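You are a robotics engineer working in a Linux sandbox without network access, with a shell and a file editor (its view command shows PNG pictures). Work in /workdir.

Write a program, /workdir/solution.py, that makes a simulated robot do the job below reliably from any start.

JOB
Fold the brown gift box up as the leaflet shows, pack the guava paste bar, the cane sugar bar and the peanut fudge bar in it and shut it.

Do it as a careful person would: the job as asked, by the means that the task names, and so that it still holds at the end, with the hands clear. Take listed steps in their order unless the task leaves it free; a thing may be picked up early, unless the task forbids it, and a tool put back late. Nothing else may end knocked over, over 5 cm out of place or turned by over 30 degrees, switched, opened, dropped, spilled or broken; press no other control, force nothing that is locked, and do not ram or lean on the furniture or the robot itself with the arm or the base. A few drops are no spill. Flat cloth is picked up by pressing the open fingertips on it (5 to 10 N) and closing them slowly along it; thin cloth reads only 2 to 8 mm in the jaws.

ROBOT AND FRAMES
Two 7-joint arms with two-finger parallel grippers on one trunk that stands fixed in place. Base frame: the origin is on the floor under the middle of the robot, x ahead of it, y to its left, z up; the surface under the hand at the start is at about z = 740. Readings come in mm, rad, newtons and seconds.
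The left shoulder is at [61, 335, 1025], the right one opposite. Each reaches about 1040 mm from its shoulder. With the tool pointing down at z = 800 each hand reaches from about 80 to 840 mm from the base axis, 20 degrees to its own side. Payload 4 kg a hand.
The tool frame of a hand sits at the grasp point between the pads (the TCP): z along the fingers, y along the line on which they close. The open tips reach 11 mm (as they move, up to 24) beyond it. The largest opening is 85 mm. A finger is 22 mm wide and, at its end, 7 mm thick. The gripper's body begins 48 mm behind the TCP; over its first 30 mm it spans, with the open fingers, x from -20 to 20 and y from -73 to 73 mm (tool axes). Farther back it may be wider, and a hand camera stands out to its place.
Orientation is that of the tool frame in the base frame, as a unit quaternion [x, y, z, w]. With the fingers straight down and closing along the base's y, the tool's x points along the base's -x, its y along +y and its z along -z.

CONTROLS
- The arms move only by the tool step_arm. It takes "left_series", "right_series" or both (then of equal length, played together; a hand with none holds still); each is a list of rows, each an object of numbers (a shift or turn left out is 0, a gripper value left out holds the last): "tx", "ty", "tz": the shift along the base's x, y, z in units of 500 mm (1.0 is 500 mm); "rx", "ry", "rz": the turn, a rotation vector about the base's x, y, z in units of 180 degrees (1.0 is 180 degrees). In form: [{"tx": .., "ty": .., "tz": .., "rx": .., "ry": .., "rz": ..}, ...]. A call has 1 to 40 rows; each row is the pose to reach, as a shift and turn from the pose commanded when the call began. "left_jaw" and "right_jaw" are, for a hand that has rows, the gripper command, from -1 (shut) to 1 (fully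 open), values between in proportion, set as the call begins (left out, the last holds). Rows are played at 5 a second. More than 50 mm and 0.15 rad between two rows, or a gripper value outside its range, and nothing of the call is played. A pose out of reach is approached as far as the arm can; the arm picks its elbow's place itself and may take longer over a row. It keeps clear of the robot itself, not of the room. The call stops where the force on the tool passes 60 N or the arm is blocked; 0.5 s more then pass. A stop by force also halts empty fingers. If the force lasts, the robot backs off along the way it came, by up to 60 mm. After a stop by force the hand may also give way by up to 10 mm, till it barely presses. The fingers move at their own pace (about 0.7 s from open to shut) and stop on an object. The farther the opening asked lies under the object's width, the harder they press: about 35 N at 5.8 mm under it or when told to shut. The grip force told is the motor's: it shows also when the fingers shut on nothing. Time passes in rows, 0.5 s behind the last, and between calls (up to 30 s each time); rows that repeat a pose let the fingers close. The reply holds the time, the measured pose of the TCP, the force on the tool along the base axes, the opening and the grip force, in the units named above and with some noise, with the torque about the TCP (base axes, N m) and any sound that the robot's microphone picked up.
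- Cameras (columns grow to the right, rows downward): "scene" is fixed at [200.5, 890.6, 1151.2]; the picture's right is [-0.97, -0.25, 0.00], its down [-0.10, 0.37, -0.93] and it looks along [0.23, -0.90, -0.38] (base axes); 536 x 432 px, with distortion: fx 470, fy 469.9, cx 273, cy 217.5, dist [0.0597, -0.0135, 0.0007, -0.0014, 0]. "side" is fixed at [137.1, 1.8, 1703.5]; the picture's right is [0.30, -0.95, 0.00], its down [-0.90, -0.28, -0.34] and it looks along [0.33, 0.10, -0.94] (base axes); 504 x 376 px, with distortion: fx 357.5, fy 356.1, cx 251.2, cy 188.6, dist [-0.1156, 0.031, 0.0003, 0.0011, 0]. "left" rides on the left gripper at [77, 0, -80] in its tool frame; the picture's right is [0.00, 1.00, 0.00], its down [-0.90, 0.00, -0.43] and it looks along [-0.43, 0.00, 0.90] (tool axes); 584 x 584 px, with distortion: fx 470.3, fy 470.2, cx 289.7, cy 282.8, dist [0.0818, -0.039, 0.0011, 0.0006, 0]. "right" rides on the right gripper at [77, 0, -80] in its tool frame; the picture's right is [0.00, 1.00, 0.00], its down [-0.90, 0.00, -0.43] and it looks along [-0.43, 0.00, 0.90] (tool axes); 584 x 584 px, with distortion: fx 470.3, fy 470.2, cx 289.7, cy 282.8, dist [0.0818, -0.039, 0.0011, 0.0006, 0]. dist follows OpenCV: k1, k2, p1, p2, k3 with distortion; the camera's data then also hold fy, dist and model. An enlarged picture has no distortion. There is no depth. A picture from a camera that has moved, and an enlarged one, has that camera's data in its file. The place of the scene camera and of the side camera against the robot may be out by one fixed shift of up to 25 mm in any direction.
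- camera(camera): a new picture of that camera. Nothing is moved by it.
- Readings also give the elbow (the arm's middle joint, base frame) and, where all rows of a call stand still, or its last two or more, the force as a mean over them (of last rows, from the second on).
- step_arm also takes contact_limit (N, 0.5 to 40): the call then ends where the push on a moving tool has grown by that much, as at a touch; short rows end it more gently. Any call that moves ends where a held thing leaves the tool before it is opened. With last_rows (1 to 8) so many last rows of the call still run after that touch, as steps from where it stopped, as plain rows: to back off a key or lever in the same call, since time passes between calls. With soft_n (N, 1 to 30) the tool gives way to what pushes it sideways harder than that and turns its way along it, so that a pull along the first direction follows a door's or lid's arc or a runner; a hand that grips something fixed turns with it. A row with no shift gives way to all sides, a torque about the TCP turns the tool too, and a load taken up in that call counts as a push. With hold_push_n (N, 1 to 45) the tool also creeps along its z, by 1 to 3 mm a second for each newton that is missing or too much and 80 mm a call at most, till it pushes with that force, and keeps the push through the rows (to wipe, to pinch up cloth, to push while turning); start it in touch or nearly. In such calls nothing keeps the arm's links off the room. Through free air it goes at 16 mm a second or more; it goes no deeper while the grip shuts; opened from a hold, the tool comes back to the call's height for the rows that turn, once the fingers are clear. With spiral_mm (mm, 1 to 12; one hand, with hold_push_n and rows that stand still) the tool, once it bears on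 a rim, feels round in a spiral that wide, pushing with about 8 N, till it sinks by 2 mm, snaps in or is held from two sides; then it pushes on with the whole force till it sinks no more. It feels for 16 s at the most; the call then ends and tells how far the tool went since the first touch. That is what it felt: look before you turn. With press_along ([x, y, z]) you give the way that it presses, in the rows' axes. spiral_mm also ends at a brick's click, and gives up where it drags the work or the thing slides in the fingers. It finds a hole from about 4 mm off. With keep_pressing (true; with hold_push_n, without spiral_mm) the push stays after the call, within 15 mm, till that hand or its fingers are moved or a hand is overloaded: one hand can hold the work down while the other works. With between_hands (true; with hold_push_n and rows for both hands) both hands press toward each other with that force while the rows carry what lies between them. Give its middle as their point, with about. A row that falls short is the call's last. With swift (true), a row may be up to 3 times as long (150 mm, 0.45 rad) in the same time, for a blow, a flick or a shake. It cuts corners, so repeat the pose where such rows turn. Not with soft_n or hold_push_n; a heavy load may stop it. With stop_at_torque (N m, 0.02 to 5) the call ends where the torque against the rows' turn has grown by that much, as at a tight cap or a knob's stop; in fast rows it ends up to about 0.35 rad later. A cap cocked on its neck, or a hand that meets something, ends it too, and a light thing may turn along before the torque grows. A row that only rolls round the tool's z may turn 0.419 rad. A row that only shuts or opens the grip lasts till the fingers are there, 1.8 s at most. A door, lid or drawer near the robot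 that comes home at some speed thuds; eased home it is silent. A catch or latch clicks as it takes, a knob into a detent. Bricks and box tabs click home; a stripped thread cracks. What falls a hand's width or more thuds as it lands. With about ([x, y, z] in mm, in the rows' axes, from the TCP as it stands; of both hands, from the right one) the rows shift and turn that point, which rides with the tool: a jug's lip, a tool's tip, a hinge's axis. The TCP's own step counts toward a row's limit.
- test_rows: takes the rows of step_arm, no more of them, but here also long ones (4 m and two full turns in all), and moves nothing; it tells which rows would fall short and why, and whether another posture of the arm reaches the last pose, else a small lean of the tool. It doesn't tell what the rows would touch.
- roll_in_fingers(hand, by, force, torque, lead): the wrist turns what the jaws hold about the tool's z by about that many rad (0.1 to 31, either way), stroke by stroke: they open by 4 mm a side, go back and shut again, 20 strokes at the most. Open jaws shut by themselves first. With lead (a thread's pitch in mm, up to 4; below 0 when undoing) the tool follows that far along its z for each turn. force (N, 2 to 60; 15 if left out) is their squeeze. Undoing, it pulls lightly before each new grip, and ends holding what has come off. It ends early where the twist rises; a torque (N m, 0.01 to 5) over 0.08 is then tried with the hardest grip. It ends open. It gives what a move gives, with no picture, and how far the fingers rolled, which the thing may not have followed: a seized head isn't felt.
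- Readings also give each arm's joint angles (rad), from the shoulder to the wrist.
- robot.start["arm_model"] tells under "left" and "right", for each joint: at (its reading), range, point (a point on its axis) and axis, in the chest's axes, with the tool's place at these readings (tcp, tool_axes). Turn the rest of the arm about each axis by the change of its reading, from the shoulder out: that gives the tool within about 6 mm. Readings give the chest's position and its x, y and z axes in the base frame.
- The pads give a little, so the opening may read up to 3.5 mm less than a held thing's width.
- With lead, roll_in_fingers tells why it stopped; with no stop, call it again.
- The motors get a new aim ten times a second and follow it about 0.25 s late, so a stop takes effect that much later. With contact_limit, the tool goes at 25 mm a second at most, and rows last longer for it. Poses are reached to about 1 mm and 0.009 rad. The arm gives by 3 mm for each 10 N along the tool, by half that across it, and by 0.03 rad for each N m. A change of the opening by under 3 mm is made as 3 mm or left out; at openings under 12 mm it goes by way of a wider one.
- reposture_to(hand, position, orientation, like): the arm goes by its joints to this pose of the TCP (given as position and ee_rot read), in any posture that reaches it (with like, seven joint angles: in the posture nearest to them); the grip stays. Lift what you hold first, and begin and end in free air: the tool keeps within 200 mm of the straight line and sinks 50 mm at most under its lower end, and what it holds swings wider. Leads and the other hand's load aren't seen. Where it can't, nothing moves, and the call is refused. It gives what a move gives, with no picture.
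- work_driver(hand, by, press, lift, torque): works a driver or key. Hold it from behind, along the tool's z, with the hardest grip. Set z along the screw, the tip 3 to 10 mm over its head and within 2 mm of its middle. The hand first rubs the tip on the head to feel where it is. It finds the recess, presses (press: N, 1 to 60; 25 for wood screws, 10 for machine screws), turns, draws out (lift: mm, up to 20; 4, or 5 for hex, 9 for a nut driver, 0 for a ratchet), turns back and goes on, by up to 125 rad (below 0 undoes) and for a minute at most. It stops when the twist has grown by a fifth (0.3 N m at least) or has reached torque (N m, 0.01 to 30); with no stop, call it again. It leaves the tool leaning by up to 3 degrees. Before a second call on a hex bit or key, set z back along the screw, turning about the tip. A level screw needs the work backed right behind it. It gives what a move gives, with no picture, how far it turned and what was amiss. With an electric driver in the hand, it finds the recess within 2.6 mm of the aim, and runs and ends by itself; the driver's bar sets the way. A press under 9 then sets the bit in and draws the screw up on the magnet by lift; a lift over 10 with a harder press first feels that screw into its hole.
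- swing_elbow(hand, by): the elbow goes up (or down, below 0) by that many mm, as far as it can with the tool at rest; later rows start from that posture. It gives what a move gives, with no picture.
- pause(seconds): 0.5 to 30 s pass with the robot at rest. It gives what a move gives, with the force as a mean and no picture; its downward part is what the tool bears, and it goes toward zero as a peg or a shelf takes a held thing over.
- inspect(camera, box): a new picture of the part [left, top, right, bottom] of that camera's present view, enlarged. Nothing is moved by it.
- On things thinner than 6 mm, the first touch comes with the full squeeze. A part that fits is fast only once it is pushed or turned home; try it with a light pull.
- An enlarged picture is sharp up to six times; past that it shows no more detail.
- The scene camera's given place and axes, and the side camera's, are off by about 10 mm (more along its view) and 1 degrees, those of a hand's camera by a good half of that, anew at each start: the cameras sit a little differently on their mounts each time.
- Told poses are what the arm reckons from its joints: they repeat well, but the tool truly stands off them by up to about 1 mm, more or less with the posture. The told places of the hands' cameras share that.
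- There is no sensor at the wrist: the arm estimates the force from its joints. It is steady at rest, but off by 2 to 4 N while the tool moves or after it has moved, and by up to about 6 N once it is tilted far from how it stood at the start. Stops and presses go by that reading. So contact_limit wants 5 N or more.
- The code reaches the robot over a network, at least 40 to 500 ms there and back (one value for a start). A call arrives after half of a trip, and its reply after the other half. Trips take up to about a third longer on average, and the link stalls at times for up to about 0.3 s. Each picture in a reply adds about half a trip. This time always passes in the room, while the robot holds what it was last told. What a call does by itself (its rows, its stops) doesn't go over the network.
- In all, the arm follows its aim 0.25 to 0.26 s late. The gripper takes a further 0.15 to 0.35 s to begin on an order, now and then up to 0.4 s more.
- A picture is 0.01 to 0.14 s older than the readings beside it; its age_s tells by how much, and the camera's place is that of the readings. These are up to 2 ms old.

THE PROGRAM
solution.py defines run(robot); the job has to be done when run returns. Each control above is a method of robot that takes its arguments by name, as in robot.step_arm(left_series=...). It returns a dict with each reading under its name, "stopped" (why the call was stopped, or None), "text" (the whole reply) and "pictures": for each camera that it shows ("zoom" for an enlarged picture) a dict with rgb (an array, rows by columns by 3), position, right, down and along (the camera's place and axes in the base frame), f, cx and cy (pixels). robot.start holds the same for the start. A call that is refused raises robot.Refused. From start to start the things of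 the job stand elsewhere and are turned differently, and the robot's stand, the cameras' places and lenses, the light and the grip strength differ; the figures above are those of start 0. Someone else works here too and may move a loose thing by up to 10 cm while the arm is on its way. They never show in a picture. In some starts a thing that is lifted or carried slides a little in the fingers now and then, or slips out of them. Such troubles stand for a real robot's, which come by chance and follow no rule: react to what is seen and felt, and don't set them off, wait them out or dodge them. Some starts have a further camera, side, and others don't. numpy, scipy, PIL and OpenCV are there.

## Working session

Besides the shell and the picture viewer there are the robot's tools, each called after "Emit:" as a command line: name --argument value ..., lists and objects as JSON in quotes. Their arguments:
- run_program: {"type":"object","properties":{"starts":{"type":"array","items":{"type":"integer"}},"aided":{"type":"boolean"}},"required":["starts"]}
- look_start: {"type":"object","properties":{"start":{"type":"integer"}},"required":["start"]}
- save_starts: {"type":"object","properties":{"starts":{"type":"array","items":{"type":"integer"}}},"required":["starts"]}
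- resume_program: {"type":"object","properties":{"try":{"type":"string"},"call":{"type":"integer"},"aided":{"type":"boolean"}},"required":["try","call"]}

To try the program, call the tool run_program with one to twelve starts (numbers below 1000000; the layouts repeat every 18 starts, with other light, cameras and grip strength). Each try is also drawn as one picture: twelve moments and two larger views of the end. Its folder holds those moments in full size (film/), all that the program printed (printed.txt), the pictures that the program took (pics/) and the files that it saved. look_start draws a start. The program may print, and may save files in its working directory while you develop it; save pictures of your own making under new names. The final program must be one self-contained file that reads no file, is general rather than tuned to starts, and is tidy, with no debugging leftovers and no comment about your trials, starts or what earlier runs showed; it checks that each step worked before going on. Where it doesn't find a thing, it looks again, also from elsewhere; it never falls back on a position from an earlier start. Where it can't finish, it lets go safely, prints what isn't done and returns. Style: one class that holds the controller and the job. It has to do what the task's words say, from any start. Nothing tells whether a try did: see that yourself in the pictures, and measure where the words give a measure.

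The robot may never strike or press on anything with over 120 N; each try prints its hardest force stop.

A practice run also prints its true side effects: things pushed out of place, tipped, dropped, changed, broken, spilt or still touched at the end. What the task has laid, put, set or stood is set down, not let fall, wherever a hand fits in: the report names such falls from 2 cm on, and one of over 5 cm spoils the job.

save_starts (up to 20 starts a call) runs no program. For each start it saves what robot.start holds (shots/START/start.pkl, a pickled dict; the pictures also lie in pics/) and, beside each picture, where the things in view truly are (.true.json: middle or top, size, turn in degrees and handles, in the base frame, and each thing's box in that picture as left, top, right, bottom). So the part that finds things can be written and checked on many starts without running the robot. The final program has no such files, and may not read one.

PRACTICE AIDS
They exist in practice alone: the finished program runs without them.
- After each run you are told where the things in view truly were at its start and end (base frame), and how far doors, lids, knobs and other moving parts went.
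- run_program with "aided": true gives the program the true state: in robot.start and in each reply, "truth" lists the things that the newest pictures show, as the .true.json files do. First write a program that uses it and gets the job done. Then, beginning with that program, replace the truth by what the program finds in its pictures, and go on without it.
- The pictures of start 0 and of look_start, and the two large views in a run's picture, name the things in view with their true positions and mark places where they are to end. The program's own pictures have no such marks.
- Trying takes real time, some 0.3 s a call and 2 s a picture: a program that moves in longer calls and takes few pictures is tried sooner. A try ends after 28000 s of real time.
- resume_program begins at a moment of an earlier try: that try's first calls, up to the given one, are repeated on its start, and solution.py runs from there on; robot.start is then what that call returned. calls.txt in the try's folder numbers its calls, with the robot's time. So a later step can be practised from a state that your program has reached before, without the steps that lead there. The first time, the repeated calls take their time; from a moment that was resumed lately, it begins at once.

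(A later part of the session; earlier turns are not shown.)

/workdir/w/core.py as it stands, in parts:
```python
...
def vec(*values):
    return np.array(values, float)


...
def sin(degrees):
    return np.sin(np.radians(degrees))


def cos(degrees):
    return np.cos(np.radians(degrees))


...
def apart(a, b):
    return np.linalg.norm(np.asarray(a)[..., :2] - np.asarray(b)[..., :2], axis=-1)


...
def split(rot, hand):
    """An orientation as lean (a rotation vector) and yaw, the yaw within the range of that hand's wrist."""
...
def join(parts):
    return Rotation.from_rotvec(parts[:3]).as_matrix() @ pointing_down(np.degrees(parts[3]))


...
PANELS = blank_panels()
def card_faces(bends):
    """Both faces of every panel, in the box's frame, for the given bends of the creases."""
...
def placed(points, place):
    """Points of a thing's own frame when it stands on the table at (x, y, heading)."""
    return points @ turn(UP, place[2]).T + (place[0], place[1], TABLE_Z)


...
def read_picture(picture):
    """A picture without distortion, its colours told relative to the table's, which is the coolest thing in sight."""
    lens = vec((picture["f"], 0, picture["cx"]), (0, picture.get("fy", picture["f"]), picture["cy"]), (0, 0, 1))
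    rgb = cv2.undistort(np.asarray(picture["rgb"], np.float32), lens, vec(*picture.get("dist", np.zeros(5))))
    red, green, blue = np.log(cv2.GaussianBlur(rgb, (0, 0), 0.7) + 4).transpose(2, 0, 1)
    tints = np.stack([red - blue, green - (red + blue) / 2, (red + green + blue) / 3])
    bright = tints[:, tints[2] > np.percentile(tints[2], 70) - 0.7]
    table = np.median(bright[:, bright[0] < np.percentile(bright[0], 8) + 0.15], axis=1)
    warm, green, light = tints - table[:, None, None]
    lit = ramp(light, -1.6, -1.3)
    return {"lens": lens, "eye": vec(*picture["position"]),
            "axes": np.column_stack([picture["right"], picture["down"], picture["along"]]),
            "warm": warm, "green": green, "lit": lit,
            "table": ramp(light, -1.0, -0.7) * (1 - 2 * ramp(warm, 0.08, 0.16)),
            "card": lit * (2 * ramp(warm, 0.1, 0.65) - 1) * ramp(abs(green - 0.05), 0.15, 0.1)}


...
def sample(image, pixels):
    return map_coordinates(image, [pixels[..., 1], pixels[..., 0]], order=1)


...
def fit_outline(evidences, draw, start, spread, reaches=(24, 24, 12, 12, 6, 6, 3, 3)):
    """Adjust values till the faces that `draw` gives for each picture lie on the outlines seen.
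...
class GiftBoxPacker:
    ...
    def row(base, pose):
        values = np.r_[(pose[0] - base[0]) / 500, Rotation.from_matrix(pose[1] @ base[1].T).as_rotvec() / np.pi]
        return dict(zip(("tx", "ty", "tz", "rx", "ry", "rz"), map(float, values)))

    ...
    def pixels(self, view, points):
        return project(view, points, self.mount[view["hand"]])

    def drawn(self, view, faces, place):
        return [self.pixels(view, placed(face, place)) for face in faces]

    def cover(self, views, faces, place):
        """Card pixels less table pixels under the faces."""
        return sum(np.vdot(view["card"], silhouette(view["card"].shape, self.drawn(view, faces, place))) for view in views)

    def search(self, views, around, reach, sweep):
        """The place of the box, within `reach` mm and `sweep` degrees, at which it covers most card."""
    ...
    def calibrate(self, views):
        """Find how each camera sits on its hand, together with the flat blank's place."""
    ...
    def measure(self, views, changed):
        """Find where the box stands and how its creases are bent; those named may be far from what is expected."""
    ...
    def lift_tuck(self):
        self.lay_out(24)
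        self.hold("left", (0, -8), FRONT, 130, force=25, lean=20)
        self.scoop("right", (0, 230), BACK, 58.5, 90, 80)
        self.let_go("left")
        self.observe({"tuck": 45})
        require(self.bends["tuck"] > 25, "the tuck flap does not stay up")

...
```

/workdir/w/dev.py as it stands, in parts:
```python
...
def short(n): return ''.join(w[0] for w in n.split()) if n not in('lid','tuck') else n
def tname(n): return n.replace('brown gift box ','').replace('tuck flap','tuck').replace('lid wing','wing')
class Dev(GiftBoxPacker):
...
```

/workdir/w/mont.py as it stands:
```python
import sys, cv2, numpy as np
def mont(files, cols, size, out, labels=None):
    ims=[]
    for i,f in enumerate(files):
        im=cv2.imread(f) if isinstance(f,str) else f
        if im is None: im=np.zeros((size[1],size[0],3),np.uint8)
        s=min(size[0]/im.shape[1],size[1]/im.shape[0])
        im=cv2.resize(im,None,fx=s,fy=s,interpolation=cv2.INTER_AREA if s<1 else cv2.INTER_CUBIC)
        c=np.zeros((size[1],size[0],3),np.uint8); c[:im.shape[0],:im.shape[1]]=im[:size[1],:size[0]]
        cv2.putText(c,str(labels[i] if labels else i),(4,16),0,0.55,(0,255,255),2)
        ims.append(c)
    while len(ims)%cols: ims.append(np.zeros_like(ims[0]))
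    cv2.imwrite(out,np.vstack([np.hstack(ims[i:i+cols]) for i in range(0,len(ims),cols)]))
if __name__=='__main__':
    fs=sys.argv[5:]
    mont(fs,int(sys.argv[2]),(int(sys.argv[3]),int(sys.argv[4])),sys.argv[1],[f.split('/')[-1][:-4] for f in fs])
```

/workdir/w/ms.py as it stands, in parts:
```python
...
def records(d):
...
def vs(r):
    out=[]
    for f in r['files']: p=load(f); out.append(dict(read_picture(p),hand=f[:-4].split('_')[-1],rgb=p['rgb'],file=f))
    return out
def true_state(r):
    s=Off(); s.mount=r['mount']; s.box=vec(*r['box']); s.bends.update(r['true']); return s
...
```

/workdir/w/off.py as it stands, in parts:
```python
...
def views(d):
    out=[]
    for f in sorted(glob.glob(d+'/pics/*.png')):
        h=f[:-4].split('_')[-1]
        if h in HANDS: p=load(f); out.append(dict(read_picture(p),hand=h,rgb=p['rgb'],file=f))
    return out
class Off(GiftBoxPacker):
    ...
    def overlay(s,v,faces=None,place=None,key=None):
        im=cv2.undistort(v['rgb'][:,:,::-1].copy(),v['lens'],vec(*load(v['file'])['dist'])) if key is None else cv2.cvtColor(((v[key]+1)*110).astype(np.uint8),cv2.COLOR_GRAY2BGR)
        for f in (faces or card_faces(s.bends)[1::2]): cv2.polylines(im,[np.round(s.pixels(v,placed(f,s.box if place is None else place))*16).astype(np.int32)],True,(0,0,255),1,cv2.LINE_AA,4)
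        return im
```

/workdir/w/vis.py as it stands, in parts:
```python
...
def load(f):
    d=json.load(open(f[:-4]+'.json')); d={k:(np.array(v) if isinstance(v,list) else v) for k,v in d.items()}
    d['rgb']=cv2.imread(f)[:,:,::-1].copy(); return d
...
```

View /workdir/runs/069_start952/film.png

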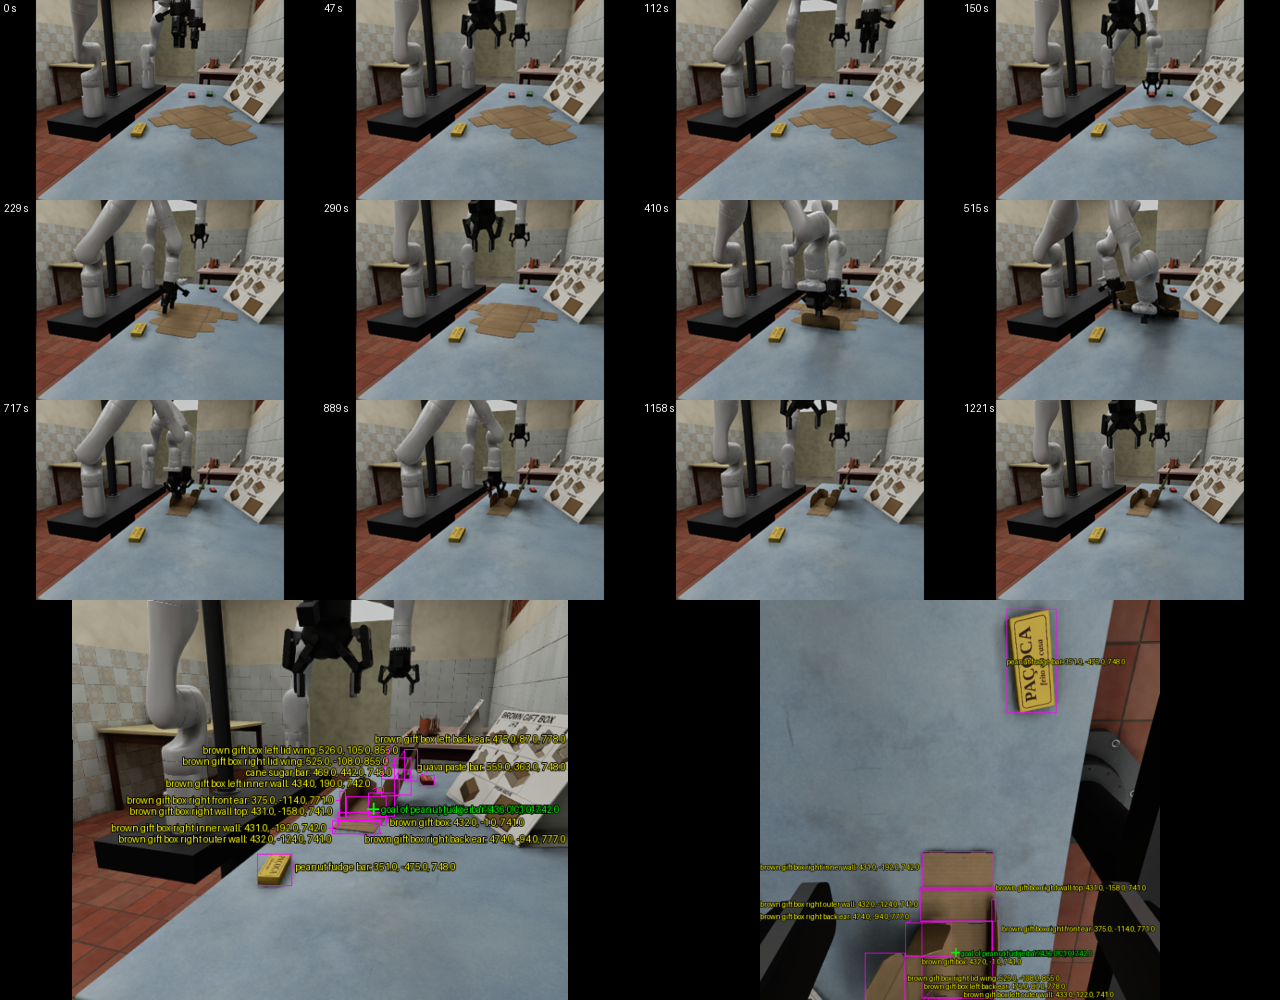

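```bash
cd /workdir; d=runs/069_start952; ls $d; head -5 $d/calls.txt | cut -c1-300; ls $d/pics/*.png | xargs -n1 basename | tr '\n' ' '; ls runs | grep 934
```

```text
calls.txt
film
film.png
pics
printed.txt
solution.py
1 11.6 s reposture_to
2 23.2 s reposture_to
3 24.6 s step_arm
4 24.7 s camera
5 27.0 s step_arm
000_left.png 000_right.png 000_scene.png 000_side.png 006_left.png 008_left.png 011_left.png 013_left.png 018_right.png 020_right.png 023_right.png 025_right.png 030_left.png 032_left.png 035_left.png 040_right.png 043_right.png 045_right.png 051_left.png 066_left.png 069_left.png 079_left.png 094_left.png 097_left.png 105_left.png 116_left.png 120_right.png 123_right.png 138_right.png 141_right.png 149_left.png 159_left.png 162_right.png 165_left.png 186_left.png 190_right.png 193_right.png 209_left.png 213_right.png 216_right.png 235_left.png 238_right.png 242_right.png 259_left.png 262_right.png 266_right.png 288_left.png 291_right.png 294_left.png 316_left.png 319_right.png 322_left.png 336_left.png 339_right.png 350_left.png 354_right.png 357_left.png 370_left.png 374_right.png 385_left.png 388_right.png 391_left.png 405_left.png 408_right.png 419_left.png 422_right.png 425_left.png 439_left.png 442_right.png 453_left.png 456_right.png 460_left.png 473_left.png 476_right.png 487_left.png 491_right.png 494_left.png 507_left.png 510_right.png 522_left.png 525_right.png 528_left.png 541_left.png 544_right.png 556_left.png 559_right.png 562_left.png 575_left.png 578_right.png 055_start934
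```

```bash
cd /workdir; python3 - <<'E'
import cv2,numpy as np
d='runs/069_start952/pics/'
ims=[cv2.resize(cv2.imread(d+n),(440,440)) for n in ('259_left.png','262_right.png','266_right.png','288_left.png','291_right.png','319_right.png')]
cv2.imwrite('/tmp/m2.png',np.vstack([np.hstack(ims[:3]),np.hstack(ims[3:])]))
E
sed -n 225,275p runs/069_start952/calls.txt | tr '\n' ';'; cat w/off.py
```

```text
225 565.6 s reposture_to;226 567.6 s step_arm;227 567.7 s camera;228 570.0 s reposture_to;229 574.8 s step_arm;230 574.8 s camera;231 578.1 s step_arm;232 579.7 s step_arm;233 585.6 s step_arm;234 588.4 s step_arm;235 589.8 s step_arm;236 594.8 s step_arm;237 609.4 s pause;238 612.4 s step_arm;239 614.5 s step_arm;240 618.7 s step_arm;241 633.3 s pause;242 635.9 s step_arm;243 637.3 s step_arm;244 638.3 s step_arm;245 639.7 s step_arm;246 643.2 s reposture_to;247 645.0 s step_arm;248 647.7 s reposture_to;249 650.3 s step_arm;250 650.3 s camera;251 653.6 s reposture_to;252 656.2 s step_arm;253 656.2 s camera;254 659.5 s reposture_to;255 663.7 s step_arm;256 663.8 s camera;257 666.9 s step_arm;258 668.3 s step_arm;259 669.7 s step_arm;260 672.5 s step_arm;261 673.6 s step_arm;262 679.0 s step_arm;263 693.6 s pause;264 696.5 s step_arm;265 698.5 s step_arm;266 702.7 s step_arm;267 717.3 s pause;268 719.9 s step_arm;269 721.2 s step_arm;270 722.4 s step_arm;271 724.1 s step_arm;272 726.9 s reposture_to;273 728.2 s step_arm;274 732.2 s reposture_to;275 734.7 s step_arm;import sys,glob,json,pickle,time; sys.path.insert(0,'/workdir/w')
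from core import *
from vis import load
from mont import mont
def truth(i):
    T={}
    for f in glob.glob(f'/workdir/shots/{i%18}/pics/*.true.json')+glob.glob(f'/workdir/shots/{900+i%18}/pics/*.true.json'):
        for t in json.load(open(f))['things']: T[t['name']]=t
    return T
def views(d):
    out=[]
    for f in sorted(glob.glob(d+'/pics/*.png')):
        h=f[:-4].split('_')[-1]
        if h in HANDS: p=load(f); out.append(dict(read_picture(p),hand=h,rgb=p['rgb'],file=f))
    return out
class Off(GiftBoxPacker):
    def __init__(s):
        s.mount={h:np.zeros(6) for h in HANDS}; s.box=vec(0,0,0); s.bends=dict.fromkeys(list(PANELS)[1:],0.0); s.bars={}
    def mark(s,t,h=None): s.last=t
    def overlay(s,v,faces=None,place=None,key=None):
        im=cv2.undistort(v['rgb'][:,:,::-1].copy(),v['lens'],vec(*load(v['file'])['dist'])) if key is None else cv2.cvtColor(((v[key]+1)*110).astype(np.uint8),cv2.COLOR_GRAY2BGR)
        for f in (faces or card_faces(s.bends)[1::2]): cv2.polylines(im,[np.round(s.pixels(v,placed(f,s.box if place is None else place))*16).astype(np.int32)],True,(0,0,255),1,cv2.LINE_AA,4)
        return im
```

View /tmp/m2.png

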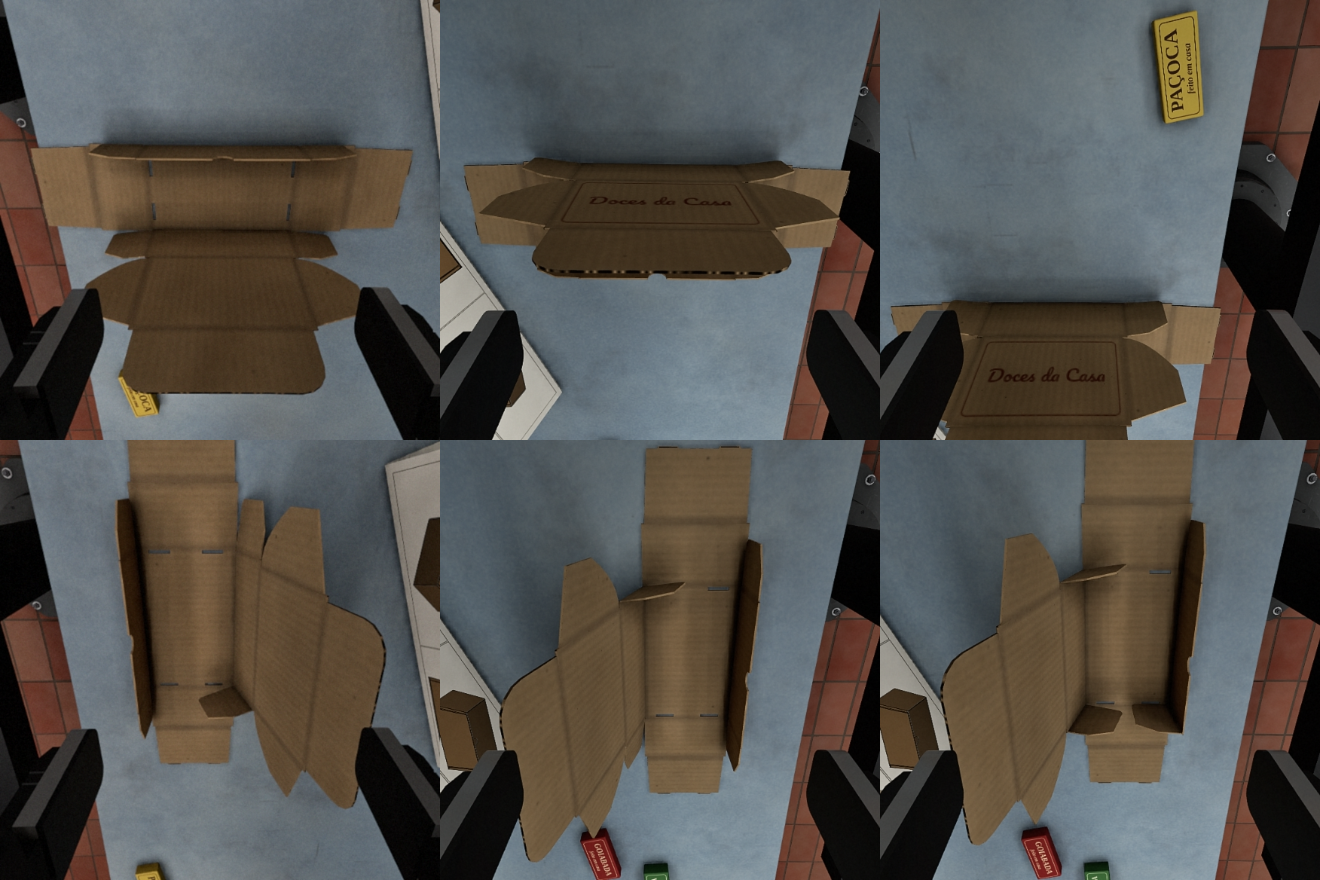

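```bash
cd /workdir/w; cat > t22.py <<'E'
from off import *
d='/workdir/runs/069_start952'
V=views(d); N={int(v['file'].split('/')[-1][:3]):v for v in V}; V=[v for v in V if '/000' not in v['file']]
s=Off(); s.box=s.search(V[:8],vec(520,0,-180),320,180); s.calibrate(V[:14]); print(s.last)
pickle.dump(s.mount,open('/tmp/mount952.pkl','wb'))
def show(t): print(t,s.last,s.box.round(1),{''.join(w[0] for w in k.split()):round(v) for k,v in s.bends.items() if abs(v)>3})
s.bends.update({'front wall':86,'back wall':86}); s.box=s.search([N[259],N[262]],vec(450,60,-180),120,20); s.measure([N[259],N[262]],{}); show('before')
ears=('right back ear','right front ear')
s.box=vec(430,0,-90); ex={"back wall": 69, **dict.fromkeys(ears, 90)}; s.bends.update(ex); s.measure([N[288],N[291]],ex); show('after')
ims=[s.overlay(N[k]) for k in (288,291)]
s.bends.update({'right front ear':0,'right back ear':78}); s.measure([N[288],N[291]],{}); show('true')
cv2.imwrite('/tmp/m2.png',np.hstack(ims))
E
python3 t22.py; ls ../runs/069_start952/film; cat ../runs/069_start952/pics/266_right.json | head -c 600
```

```text
calib [512.1, -184.2, -135.5, -4.6, -2.2, -3.6, -0.2, 0.2, 0.5, -2.8, -3.6, 8.8, 0.5, 0.4, 0.1] 0.98
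before fit 0.79 [ 483.5 -125.1 -180.8] {'fw': 87, 'bw': 85}
after fit 0.96 [429.3  17.7 -90.2] {'fw': 87, 'bw': 70, 'lbe': -7, 'rfe': 90, 'rbe': 89}
true fit 0.97 [429.3  17.7 -90.2] {'fw': 88, 'bw': 70, 'lbe': -8, 'rbe': 78}
00_0s.png
01_47s.png
02_112s.png
03_150s.png
04_229s.png
05_290s.png
06_410s.png
07_515s.png
08_717s.png
09_889s.png
10_1158s.png
11_1221s.png
{"position": [430.2, -496.4, 1140.3], "right": [-1.0, -0.0007, 0.0034], "down": [0.0008, 0.903, 0.4297], "along": [-0.0033, 0.4297, -0.903], "f": 470.3, "cx": 289.7, "cy": 282.8, "fy": 470.2, "dist": [0.0818, -0.039, 0.0011, 0.0006, 0], "model": "radial", "age_s": 0.047}
```

View /tmp/m2.png

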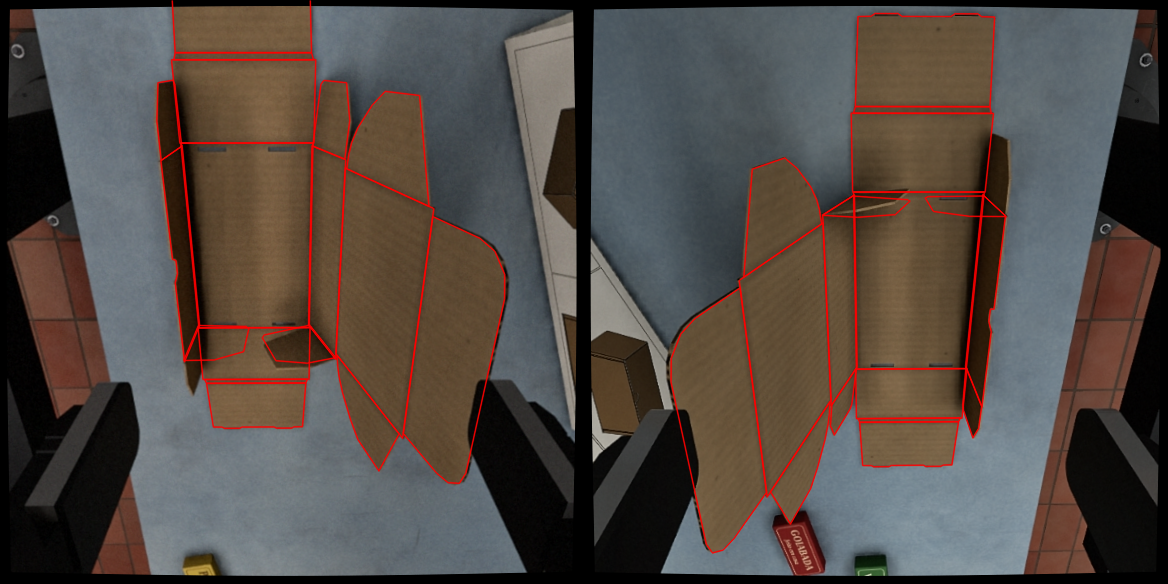

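```bash
cd /workdir/w; cat > t23.py <<'E'
from off import *
d='/workdir/runs/069_start952'
V=views(d); N={int(v['file'].split('/')[-1][:3]):v for v in V}
s=Off(); s.mount=pickle.load(open('/tmp/mount952.pkl','rb'))
def show(t): print(t,s.last,s.box.round(1),{''.join(w[0] for w in k.split()):round(v) for k,v in s.bends.items() if abs(v)>3})
s.box=s.search([N[159],N[162]],vec(450,0,-180),200,20)
for a,b,ex in ((159,162,{}),(186,190,{'front wall':86}),(209,213,{'tuck':45}),(235,238,{"back wall": 51, "lid": 0, "tuck": 0}),(259,262,{"back wall": 86, "lid": 0})):
    s.bends.update(ex); s.measure([N[a],N[b]],ex); show(a)
ims=[s.overlay(N[k]) for k in (259,262,266)]
s.measure([N[259],N[262]],{}); show('again')
s.measure([N[266]],{}); show('266')
cv2.imwrite('/tmp/m2.png',np.hstack([cv2.resize(i,(480,480)) for i in ims]))
E
python3 t23.py
```

```text
159 fit 0.98 [ 480.3 -125.6 -180.7] {}
186 fit 0.99 [ 481.7 -128.6 -180.7] {'fw': 87}
209 fit 0.98 [ 483.2 -122.7 -180.8] {'fw': 87, 't': 46}
235 fit 0.98 [ 484.2 -125.6 -180.9] {'fw': 87, 'bw': 51}
259 fit 0.95 [ 484.4 -125.1 -180.8] {'fw': 87, 'bw': 87}
again fit 0.96 [ 484.3 -125.1 -180.8] {'fw': 87, 'bw': 87, 'lbe': -6}
266 fit 0.95 [ 484.3 -123.6 -180.9] {'fw': 87, 'bw': 87, 'lbe': -7, 'rbe': -3}
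```

View /tmp/m2.png

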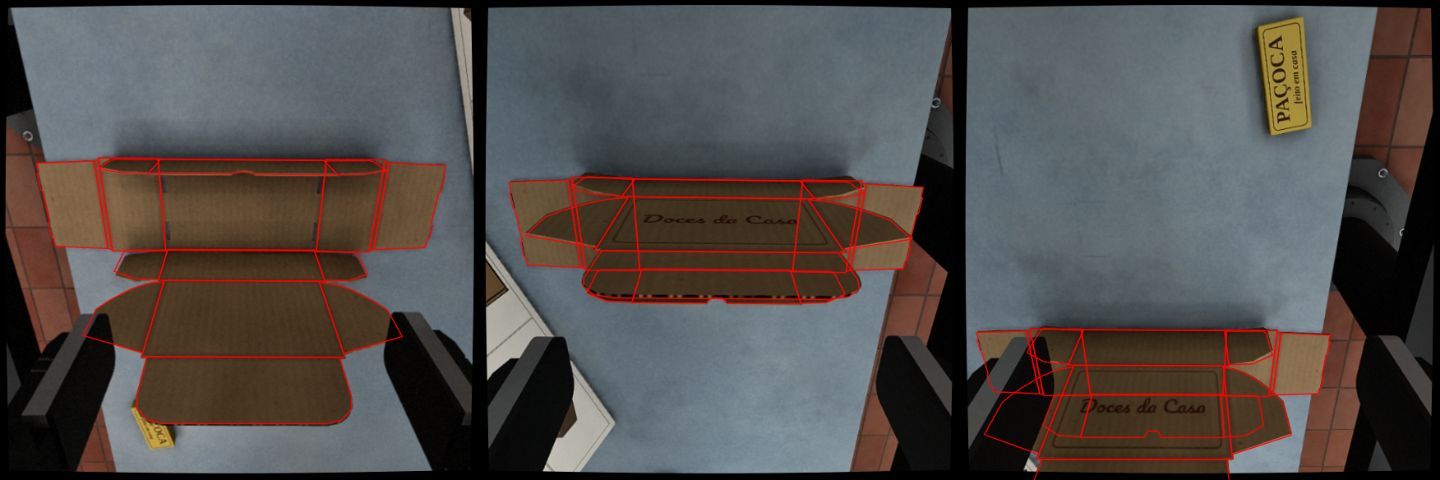

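```bash
cd /workdir/w; cat > t24.py <<'E'
from off import *
d='/workdir/runs/069_start952'
V=views(d); N={int(v['file'].split('/')[-1][:3]):v for v in V}
s=Off(); s.mount=pickle.load(open('/tmp/mount952.pkl','rb'))
def show(t): print(t,s.last,s.box.round(1),{''.join(w[0] for w in k.split()):round(v) for k,v in s.bends.items() if abs(v)>3})
s.box=vec(430,17,-90); s.bends.update({'front wall':87,'back wall':70,'right back ear':78})
s.measure([N[294]],{}); show(294)
s.bends.update({'left back ear':90,'left front ear':90})
for a,b in ((316,319),(336,339),(370,374),(405,408),(439,442)):
    s.measure([N[a],N[b]],{}); show(a)
E
python3 t24.py; cd ../runs; grep -h "box[+-]" 05[5-9]*/marks.txt 06*/marks.txt | python3 -c "
import sys,re
n=0
for l in sys.stdin:
    m=re.search(r'box([+-]\d+)([+-]\d+)([+-]\d+)/([+-]\d+)',l); n+=1
    if m and abs(int(m[1]))>=5 and 'rolled' not in l: print(l[:110].strip())
print(n)" | head -30
```

```text
294 fit 0.89 [429.6  17.9 -90.1] {'fw': 87, 'bw': 70, 'rbe': 78}
316 fit 0.98 [ 4.298e+02 -4.000e-01 -9.010e+01] {'fw': 88, 'bw': 71, 'lfe': 90, 'lbe': 90, 'rbe': 78}
336 fit 0.98 [432.1  -0.5 -89.9] {'fw': 88, 'bw': 72, 'lfe': 90, 'lbe': 90, 'rbe': 78}
370 fit 0.98 [ 4.321e+02 -2.000e-01 -9.000e+01] {'fw': 88, 'bw': 72, 'lfe': 90, 'lbe': 90, 'rbe': 79}
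405 fit 0.98 [431.4  -0.8 -90.1] {'fw': 88, 'bw': 72, 'lfe': 90, 'lbe': 90, 'rbe': 79}
439 fit 0.98 [431.9  -0.7 -90.3] {'fw': 88, 'bw': 72, 'lfe': 90, 'lbe': 90, 'rbe': 78}
[331] squeeze 9.5 21.3 [80,34,27] f[-9,-11,8] o10 box-7+18+1/+8 t1 fw=87 rfe=90 riw=128 rwt=50
[332] harder 9.5 21.4 [80,34,27] f[-9,-11,8] o10 box-7+18+1/+8 t1
[345] free [78,37,91] f[-3,-5,-8] o28 box+12+9+28/+1 t16 bw=76 fw=91 riw=111 rwt=33
[347] touch [93,13,67] f[-1,5,-3] o10 box+11-12+17/-3 t9 bw=77 riw=124 rwt=48 rw=30
[317] squeeze 10.4 16.1 [83,34,25] f[-7,-9,5] o10 box-5+16+1/+8 t1 fw=87 riw=128 rwt=50
[318] harder 8.8 28.0 [84,34,25] f[-6,-10,6] o9 box-5+16+1/+7 t1 rfe=90 rwt=51
[225] ear [57,39,30] f[15,-2,20] o0 box-16+5+12/+8 t13 bw=82 fw=102 rbe=114 rfe=-7 rw=25
[364] free [80,40,95] f[0,0,1] o26 box+8+2+11/+0 t7 bw=75 fw=90 riw=76 row=89 rwt=26 STOP stopped in row 2 (ri
[433] squeeze [73,-5,40] f[11,1,4] o56 box-5+0+0/+0 rbe=94 rfe=112 riw=91 rwt=31 rw=73
[434] squeeze [83,-4,32] f[16,1,4] o44 box-9+0+0/+1 rbe=91 rfe=93 riw=118 rwt=46 rw=86
[435] squeeze [87,-4,20] f[19,1,3] o42 box-10+0+0/+1 rbe=90 rfe=90 riw=125 rwt=54 rw=91
[438] squeeze 45.6 16.7 [88,36,27] f[3,-9,8] o46 box-9+10+0/+6 bw=83 rw=63
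[439] harder 45.2 16.0 [88,36,27] f[4,-9,8] o45 box-9+10+0/+6
[441] free [79,35,91] f[0,-10,-5] o44 box+9+13+34/+4 t22 fw=89 riw=129 rwt=40
[443] touch [89,4,70] f[1,-1,0] o36 box+15+4+26/-1 t17 riw=127 rwt=48 rw=74
[444] press 10 [90,4,61] f[4,-2,6] o35 box+11+5+21/+0 t13 riw=125 rwt=54 rw=78
[399] seen 0.20 [-52,8,82] f[-1,3,-2] o38 box+59-2+0/+0 held[-5,0,36] t32  STOP stopped in row 11 (left hand):
[400] carried 0.1 [47,7,20] f[0,2,0] o37 box+59-2+0/+0 held[32,111,5] t0
[401] down [48,7,7] f[0,1,2] o37 box+56-2+0/+0 held[32,109,-7] t0
1112
```

```bash
cd /workdir/runs; f=$(grep -l "\[225\] ear \[57,39,30\]" */marks.txt); echo $f; grep -B8 -A6 "\[225\] ear \[57,39,30\]" $f | cut -c1-170; echo; grep -h -A4 "== 5 fold_ears" 05[4-9]*/marks.txt 06*/marks.txt | grep "pinched\| ear " | cut -c1-90 | awk '{print $2,$3,$(NF>6?7:6),$6}' | paste - - | head -60
```

```text
055_start941/marks.txt
[202] behind [-25,114,19] f[-1,3,-1] o0 box+1+1+0/-0 bw=52
[204] overbent [-26,12,28] f[0,5,4] o0 box+1-1+0/+1 bw=149 lbe=-19 rbe=-19
[205] released [-26,114,49] f[-1,1,1] o0 box+1-1+0/+1 bw=88 lbe=-8 rbe=-8
[216] fit 0.90 
     at [480.0,63.0,-179.0] err +0.1 -0.3 -0.2 bw 88/88 lid 2/1 lbe -1/-8 rbe 0/-8
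== 5 fold_ears right call 216 t567
[218] confirm 18292 18292 
[220] pinched 2.0 [-39,-56,32] f[1,2,3] o2 box-0-1+0/+0 bw=87 fw=90
[225] ear [57,39,30] f[15,-2,20] o0 box-16+5+12/+8 t13 bw=82 fw=102 rbe=114 rfe=-7 rw=25
[226] released [156,20,28] f[2,-1,0] o0 box-1+0+1/+0 t1 bw=75 fw=90 rbe=69 rfe=-1
[234] FAILED fw=87 lid=-1
== 5 fold_ears right call 234 t624
[242] fit 0.80 
     at [430.0,3.0,-90.0] err -1.6 +0.4 +0.5 lid 4/-1 lbe -3/-8 rbe 0/69 rw 1/25
[244] confirm 20120 19752 

pinched 2.0 box-1+0+0/-1 o2	ear [54,40,22] t4 box+0+2+5/+1
pinched 2.0 box+1+2+0/-0 o2	ear [54,40,22] t2 box+1-0+3/+0
pinched 1.9 box-0-1+0/-0 o2	ear [54,40,22] t3 box-1+1+4/+0
pinched 1.9 box+0-1+0/+0 o2	ear [54,40,22] t3 box+0+1+4/+1
pinched 2.0 box+1+1+0/-1 o2	ear [54,40,22] t3 box+1+1+3/+0
pinched 2.0 box-0-1+0/+0 o2	ear [57,39,30] t13 box-16+5+12/+8
pinched 2.0 box+2-0+0/-0 o2	pinched 2.0 box-2+1+0/-0 o2
ear [54,40,22] t4 box-1+1+4/+0	pinched 1.9 box-1-1+0/+0 o2
pinched 1.9 box-1-1+0/+0 o2	pinched 1.9 box-1+2+0/+0 o2
ear [54,41,22] rbe=149 box-1+2+0/+0	pinched 1.9 box+0+0+0/-0 o2
ear [54,40,22] bw=73 box+1+1+0/+0	pinched 2.0 box-0+1+0/-0 o2
ear [54,40,21] bw=75 box+1+1+0/+0	pinched 1.9 box+1+0+0/+0 o2
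ear [53,40,22] bw=73 box+1+1+0/+0	pinched 1.9 box+1+1+0/-0 o2
ear [54,40,21] bw=74 box+1-0+0/+0	
```

```bash
cd /workdir/w; ls ../runs/*/measures.pkl | wc -l; ls ../runs/*/measures.pkl | cut -d/ -f3 | tr '\n' ' '; cat ms.py; du -sh ../runs
```

```text
37
046_start907 046_start909 046_start912 046_start916 047_start918 047_start919 047_start920 047_start923 048_start923 049_start919 049_start921 049_start922 049_start924 049_start926 050_start919 051_start928 051_start929 051_start931 051_start932 051_start933 051_start935 055_start927 055_start930 055_start934 055_start936 055_start938 055_start941 055_start943 056_start929 057_start929 058_start929 059_start936 059_start941 060_start936 067_start936 068_start956 068_start961 """measure records with their pictures"""
from off import *
def records(d):
    d=glob.glob('/workdir/runs/'+d.replace('_','_start')+'*')[0] if not d.startswith('/') else d
    log=[json.loads(l) for l in open(d+'/log.jsonl')]; cams=[e['n'] for e in log if e['name']=='camera']
    fs=[f for f in sorted(glob.glob(d+'/pics/*.png')) if not f.split('/')[-1].startswith('000')]
    assert len(fs)==len(cams),(len(fs),len(cams))
    F=dict(zip(cams,fs)); out=[]
    with open(d+'/measures.pkl','rb') as f:
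        while True:
            try: r=pickle.load(f)
            except EOFError: break
            if out and out[-1]['n']==r['n']: continue
            r['files']=[F[n] for n in r['n']]; r['run']=d; out.append(r)
    return out
def vs(r):
    out=[]
    for f in r['files']: p=load(f); out.append(dict(read_picture(p),hand=f[:-4].split('_')[-1],rgb=p['rgb'],file=f))
    return out
def true_state(r):
    s=Off(); s.mount=r['mount']; s.box=vec(*r['box']); s.bends.update(r['true']); return s
if __name__=='__main__':
    ims=[];lab=[]
    for a in sys.argv[1:]:
        d,n=a.split(':'); r=[r for r in records(d) if r['n'][-1]>=int(n)-3][0]; s=true_state(r)
        for v in vs(r): ims+=[s.overlay(v),s.overlay(v,key='card')]; lab+=[a,'']
    mont(ims,4,(440,440),'/tmp/m.png',lab)
2.3G	../runs
```

```bash
cd /workdir/w; python3 - <<'E'
s=open('core.py').read()
s=s.replace('''"warm": warm, "green": green, "lit": lit,''','''"warm": warm, "green": green, "light": light, "lit": lit,''')
open('core.py','w').write(s)
E
cat > t25.py <<'E'
from ms import *
NAMES=list(PANELS)
def score(s,views,name,angle,mode):
    faces=card_faces({**s.bends,name:angle}); i=NAMES.index(name)*2
    mid=(faces[i]+faces[i+1])/2
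    # outline: 0 hinge-bottom,1,2 free bottom,3 free top,4,5 hinge-top
    rim=np.vstack([np.linspace(mid[a],mid[a+1],n,endpoint=False) for a,n in ((2,20),(3,14),(4,12))])
    tot=0
    for v in views:
        px=s.pixels(v,placed(rim,s.box)); t=np.gradient(px,axis=0); nrm=t[:,::-1]*(1,-1)/np.linalg.norm(t,axis=1,keepdims=True)
        a,b,c=(sample(v['light'],px+k*nrm) for k in(-2.5,0,2.5))
        if mode==0: e=abs(a-c)
        elif mode==1: e=abs(a-b)+abs(b-c)
        else: e=np.minimum(abs(a-b)+abs(b-c),0.15)
        tot+=e.mean()
    return tot
if __name__=='__main__':
  data=[]
  for d in sorted(glob.glob('/workdir/runs/*/measures.pkl')):
    try: R=records(d[:-13])
    except AssertionError: continue
    for r in R:
        ears=[n for n in r['before'][2] if 'ear' in n]
        if len(ears)!=2: continue
        V=vs(r); s=Off(); s.mount=r['mount']; s.box,s.bends=r['before'][0],dict(r['before'][1])
        if not s.measure(V,r['before'][2]): continue
        data.append((d[14:26],s.mount,s.box,s.bends,r['files'],{e:r['true'].get(e) for e in ears}))
  m=pickle.load(open('/tmp/mount952.pkl','rb')); P='/workdir/runs/069_start952/pics/'
  data.append(('952',m,vec(429.3,17.7,-90.2),{**Off().bends,'front wall':87,'back wall':70},[P+'288_left.png',P+'291_right.png'],{'right back ear':78,'right front ear':1}))
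  pickle.dump(data,open('/tmp/ears.pkl','wb')); print(len(data))
E
python3 t25.py; cat > t26.py <<'E'
from t25 import *
A=np.arange(-10,121,2); errs={m:[] for m in range(3)}
for tag,mount,box,bends,files,true in pickle.load(open('/tmp/ears.pkl','rb')):
    s=Off(); s.mount,s.box,s.bends=mount,box,bends; V=vs(dict(files=files))
    for e,t in true.items():
        est=[A[np.argmax([score(s,V,e,a,m) for a in A])] for m in range(3)]
        for m in range(3): errs[m].append(est[m]-t)
        if abs(est[2]-t)>3 or t<87: print(tag,e,round(t),est)
for m in errs: x=np.array(errs[m]); print(m,len(x),np.percentile(x,[0,5,50,95,100]).round(1),(abs(x)>4).sum())
E
python3 t26.py
```

```text
63
046_start912 left back ear 48 [np.int64(44), np.int64(44), np.int64(44)]
046_start912 left back ear 46 [np.int64(44), np.int64(44), np.int64(42)]
047_start918 right back ear 70 [np.int64(68), np.int64(70), np.int64(66)]
047_start918 right front ear 90 [np.int64(90), np.int64(88), np.int64(86)]
047_start918 left front ear 92 [np.int64(98), np.int64(98), np.int64(96)]
047_start920 right front ear 92 [np.int64(98), np.int64(96), np.int64(96)]
047_start923 left front ear 90 [np.int64(94), np.int64(94), np.int64(94)]
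051_start928 right front ear 93 [np.int64(96), np.int64(92), np.int64(96)]
051_start929 right back ear 75 [np.int64(74), np.int64(76), np.int64(76)]
051_start929 right front ear 96 [np.int64(102), np.int64(100), np.int64(100)]
055_start934 right front ear 92 [np.int64(96), np.int64(96), np.int64(96)]
057_start929 right back ear 68 [np.int64(72), np.int64(70), np.int64(70)]
057_start929 left front ear 86 [np.int64(86), np.int64(84), np.int64(84)]
952 right back ear 78 [np.int64(78), np.int64(80), np.int64(80)]
952 right front ear 1 [np.int64(2), np.int64(2), np.int64(0)]
0 126 [-3.8 -1.   2.5  4.9  6.1] 18
1 126 [-3.8 -1.8  0.9  4.5  5.9] 10
2 126 [-4.2 -2.6  0.8  3.   4.1] 3
```

```bash
cd /workdir/w; cat > t27.py <<'E'
from ms import *
from collections import defaultdict
res=defaultdict(list)
for run in ('059_941','068_956','068_961','051_931','051_933','049_922'):
    R=records(run)
    for p,r in zip(R,R[1:]):
        ch=r['before'][2]
        if not ch or len(ch)>5 or not p['box']: continue
        s=true_state(p); s.box[2]=p['before'][0][2]+(s.box[2]-p['before'][0][2]+180)%360-180
        was={n:s.bends[n] for n in ch}; s.bends.update({n:r['before'][1][n] for n in ch}); V=vs(p)
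        ok=s.measure(V,ch)
        for n in ch:
            if abs(was[n]-r['before'][1][n])>20: res[n+' %.0f'%r['before'][1][n]].append('%.0f/%.0f'%(s.bends[n],was[n]) if ok else 'x')
for k,v in res.items(): print(k,*v)
E
python3 t27.py
```

```text
front wall 86 -0/0 -0/0 0/0 1/0 -1/0 -0/0
tuck 45 0/0 0/0 -0/0 -1/0 -1/0 1/0
back wall 51 -1/0 1/-0 1/-0 1/-0 -1/-0 -1/-0
tuck 0 43/44 47/45 47/46 47/46 44/45 45/46
back wall 86 50/50 51/51 51/51 52/51 50/51 49/50
right back ear 90 -8/-8 0/-1 -7/-8 -5/-6 -7/-7 -7/-8
right front ear 90 90/-1 90/-1 90/-1 90/-1 90/-1 90/-1
left back ear 90 -9/-8 -1/-1 -8/-7 -7/-6 -7/-7 -9/-8
left front ear 90 -2/-1 -0/-1 -0/-1 -1/-1 -0/-1 -2/-1
right outer wall 29 -0/0 -1/0 0/0 -0/0 -1/0 -0/0
left outer wall 29 -1/0 -1/0 -1/0 -0/0 -1/0 1/0
right outer wall 90 27/28 28/29 27/28 29/29 28/29 26/28
right wall top 90 -13/1 -11/1 -16/1 -13/1 -13/1 -11/1
right inner wall 90 17/1 18/1 27/1 17/1 17/1 19/1
left outer wall 90 29/29 26/29 24/28 29/30 26/28 26/29
left wall top 90 -12/1 -9/1 -9/1 -14/1 -12/1 -9/1
left inner wall 90 15/1 21/1 21/1 21/1 19/1 16/1
right wing 94 -0/-0 0/0 -0/-0 0/0 0/-0 0/0
left wing 94 -0/-0 0/-0 -0/0 0/0 0/0 0/0
tuck 62 3/1 -0/-0 1/1 0/0 1/-0
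lid 90 2/-1 -2/-1 -2/-0 -1/-1 1/-1 1/-0
tuck 88 65/62 61/63 62/62 61/62 63/63 2/0
```

```bash
cd /workdir/w; cat > t28.py <<'E'
from ms import *
import re
def tname(n): return n.replace('brown gift box ','').replace('tuck flap','tuck').replace('lid wing','wing')
out=[]
for d in sorted(glob.glob('/workdir/runs/*/measures.pkl')):
    d=d[:-13]
    if int(d[14:17])<51: continue
    try: R=records(d)
    except AssertionError: continue
    log=[json.loads(l) for l in open(d+'/log.jsonl')]; cams=[e['n'] for e in log if e['name']=='camera']
    F=dict(zip(cams,[f for f in sorted(glob.glob(d+'/pics/*.png')) if not f.split('/')[-1].startswith('000')]))
    step=None; ns={}
    for l in open(d+'/marks.txt'):
        if l.startswith('=='): step=int(l.split()[1])
        m=re.match(r'\[(\d+)\] confirm',l)
        if m: ns[int(m[1])]=step
    T={}
    for e in log:
        for t in e['r'].get('truth') or []: T[tname(t['name'])]=t
        if e['n'] in ns and 'brown gift box' in T:
            b=T['brown gift box']; out.append((d[14:26],e['n'],ns[e['n']],R[0]['mount'],vec(*b['centre'][:2],b['yaw']),{n:t['now'] for n,t in T.items() if 'now' in t},F[e['n']]))
pickle.dump(out,open('/tmp/conf.pkl','wb')); print(len(out))
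E
python3 t28.py; cat > t29.py <<'E'
from ms import *
from collections import defaultdict
res=defaultdict(list); rng=np.random.default_rng(0)
for tag,n,step,mount,box,bends,f in pickle.load(open('/tmp/conf.pkl','rb')):
    s=Off(); s.mount=mount; s.bends.update(bends); v=vs(dict(files=[f]))[0]; faces=card_faces(s.bends)
    def fit(start): return fit_outline([v['card']],lambda p:[s.drawn(v,faces,p)],start,(10,10,4))
    p,doubt,share=fit(box); a=rng.uniform(0,360); off=box+(14*cos(a),14*sin(a),0); q,_,sh2=fit(off)
    res[step].append((apart(p,box),abs(p[2]-box[2]),doubt[:2].max(),share,apart(q,off)))
    if apart(p,box)>4 or abs(p[2]-box[2])>2: print(tag,n,step,(p-box).round(1),doubt.round(1),round(share,2))
for k,x in sorted(res.items()): x=np.array(x); print(k,len(x),'max',x.max(0)[:3].round(1),'share',x[:,3].min().round(2),'found',np.percentile(x[:,4],[0,10,50]).round(1))
E
time python3 t29.py
```

```text
312
057_start929 270 5 [-3.8  3.3  0.4] [5.9 0.4 0.2] 0.89
059_start936 488 11 [ 5.2 10.6  1.6] [1.9 3.2 1.1] 0.58
060_start936 396 11 [ 0.3 -5.1 -0.3] [2.4 3.  1.2] 0.18
060_start936 470 13 [ 4.4 -2.3  0.4] [1.1 0.4 0.6] 0.85
067_start936 405 11 [ 0.7 -6.1 -0.4] [2.6 3.4 1.3] 0.18
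1 52 max [3.6 0.6 1.4] share 0.74 found [12.  13.  14.1]
2 16 max [2.2 0.6 0.7] share 0.93 found [11.8 12.4 13.4]
3 16 max [2.6 0.5 0.9] share 0.91 found [12.4 12.8 14.2]
4 16 max [2.8 0.6 7.9] share 0.52 found [ 3.4  7.5 13.4]
5 20 max [5.1 1.  7.4] share 0.45 found [ 0.5 10.1 13.5]
6 18 max [2.1 0.7 0.7] share 0.84 found [11.8 12.1 13.2]
7 16 max [2.  0.6 0.6] share 0.87 found [12.2 13.  14.1]
8 16 max [3.  0.7 0.7] share 0.84 found [11.8 12.6 14. ]
9 40 max [2.4 0.7 1.7] share 0.73 found [11.5 12.6 13.5]
10 8 max [2.7 0.4 0.9] share 0.76 found [12.6 12.8 13.1]
11 11 max [11.8  1.6  3.4] share 0.18 found [ 4.7 11.9 13.6]
12 14 max [3.  1.  1.1] share 0.63 found [12.  12.9 14.1]
13 20 max [5.  0.9 1.2] share 0.77 found [ 7.7 12.1 13.9]
14 7 max [2.2 0.6 1. ] share 0.72 found [13.6 13.9 14.9]
15 7 max [2.3 0.8 1.1] share 0.75 found [11.6 11.9 13.2]
16 21 max [2.6 1.1 1.1] share 0.62 found [11.4 12.9 13.8]
17 14 max [2.  0.8 0.3] share 0.53 found [12.3 12.7 14. ]
real	0m48.447s
user	0m43.967s
sys	0m1.350s
```

```bash
cd /workdir/w; cat > t30.py <<'E'
from ms import *
from multiprocessing import Pool
def one(a):
    k,(tag,n,step,mount,box,bends,f)=a; rng=np.random.default_rng(k)
    s=Off(); s.mount=mount; s.bends.update(bends); v=vs(dict(files=[f]))[0]; faces=card_faces(s.bends); out=[]
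    for r in (0,rng.choice([10,18,28,40,70])):
        ang=rng.choice([box[2],box[2]+180,rng.uniform(0,360)]); bel=box+(r*cos(ang),r*sin(ang),0)+rng.normal(0,(0.7,0.7,0.3))
        best=s.search([v],bel,120,20); row=[]
        for st in (bel,best):
            p,doubt,share=fit_outline([v['card']],lambda p:[s.drawn(v,faces,p)],st,(10,10,4))
            row.append((max((abs(p-bel)-3*doubt)/(4,4,2)),share,s.cover([v],faces[::2],p),s.cover([v],faces[::2],st)))
        out.append((tag,n,step,r,row))
    return out
if __name__=='__main__':
    cv2.setNumThreads(1)
    with Pool(2) as P: res=sum(P.map(one,list(enumerate(pickle.load(open('/tmp/conf.pkl','rb'))))),[])
    pickle.dump(res,open('/tmp/conf_res.pkl','wb'))
E
time OMP_NUM_THREADS=1 python3 t30.py; cat > t31.py <<'E'
import pickle,numpy as np
res=pickle.load(open('/tmp/conf_res.pkl','rb'))
rules={'coarse':lambda a,b:a[3]<=0.88*b[3]-300,'fine':lambda a,b:a[0]>1,'both':lambda a,b:a[3]<=0.88*b[3]-300 or a[0]>1,
 'share':lambda a,b:(b if b[1]>a[1]+0.1 else a)[0]>1,'cover':lambda a,b:(b if b[2]>a[2]*1.02+300 else a)[0]>1,
 'cover+c':lambda a,b:(b if b[2]>a[2]*1.02+300 else a)[0]>1 or a[3]<=0.88*b[3]-300}
for k,f in rules.items():
    print(k,{int(r):'%d/%d'%(sum(f(*x[4]) for x in res if x[3]==r),sum(x[3]==r for x in res)) for r in (0,10,18,28,40,70)},[(x[0],x[1],x[2]) for x in res if x[3]==0 and f(*x[4])][:6])
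E
python3 t31.py
```

```text
coarse {0: '2/312', 10: '1/60', 18: '19/51', 28: '48/71', 40: '61/65', 70: '61/65'} [('060_start936', 396, 11), ('067_start936', 405, 11)]
fine {0: '0/312', 10: '58/60', 18: '48/51', 28: '66/71', 40: '54/65', 70: '32/65'} []
both {0: '2/312', 10: '58/60', 18: '48/51', 28: '69/71', 40: '62/65', 70: '61/65'} [('060_start936', 396, 11), ('067_start936', 405, 11)]
share {0: '2/312', 10: '59/60', 18: '48/51', 28: '69/71', 40: '63/65', 70: '65/65'} [('060_start936', 396, 11), ('067_start936', 405, 11)]
cover {0: '2/312', 10: '58/60', 18: '48/51', 28: '70/71', 40: '64/65', 70: '65/65'} [('060_start936', 396, 11), ('067_start936', 405, 11)]
cover+c {0: '2/312', 10: '58/60', 18: '48/51', 28: '70/71', 40: '64/65', 70: '65/65'} [('060_start936', 396, 11), ('067_start936', 405, 11)]
real	1m2.116s
user	1m56.831s
sys	0m2.157s
```

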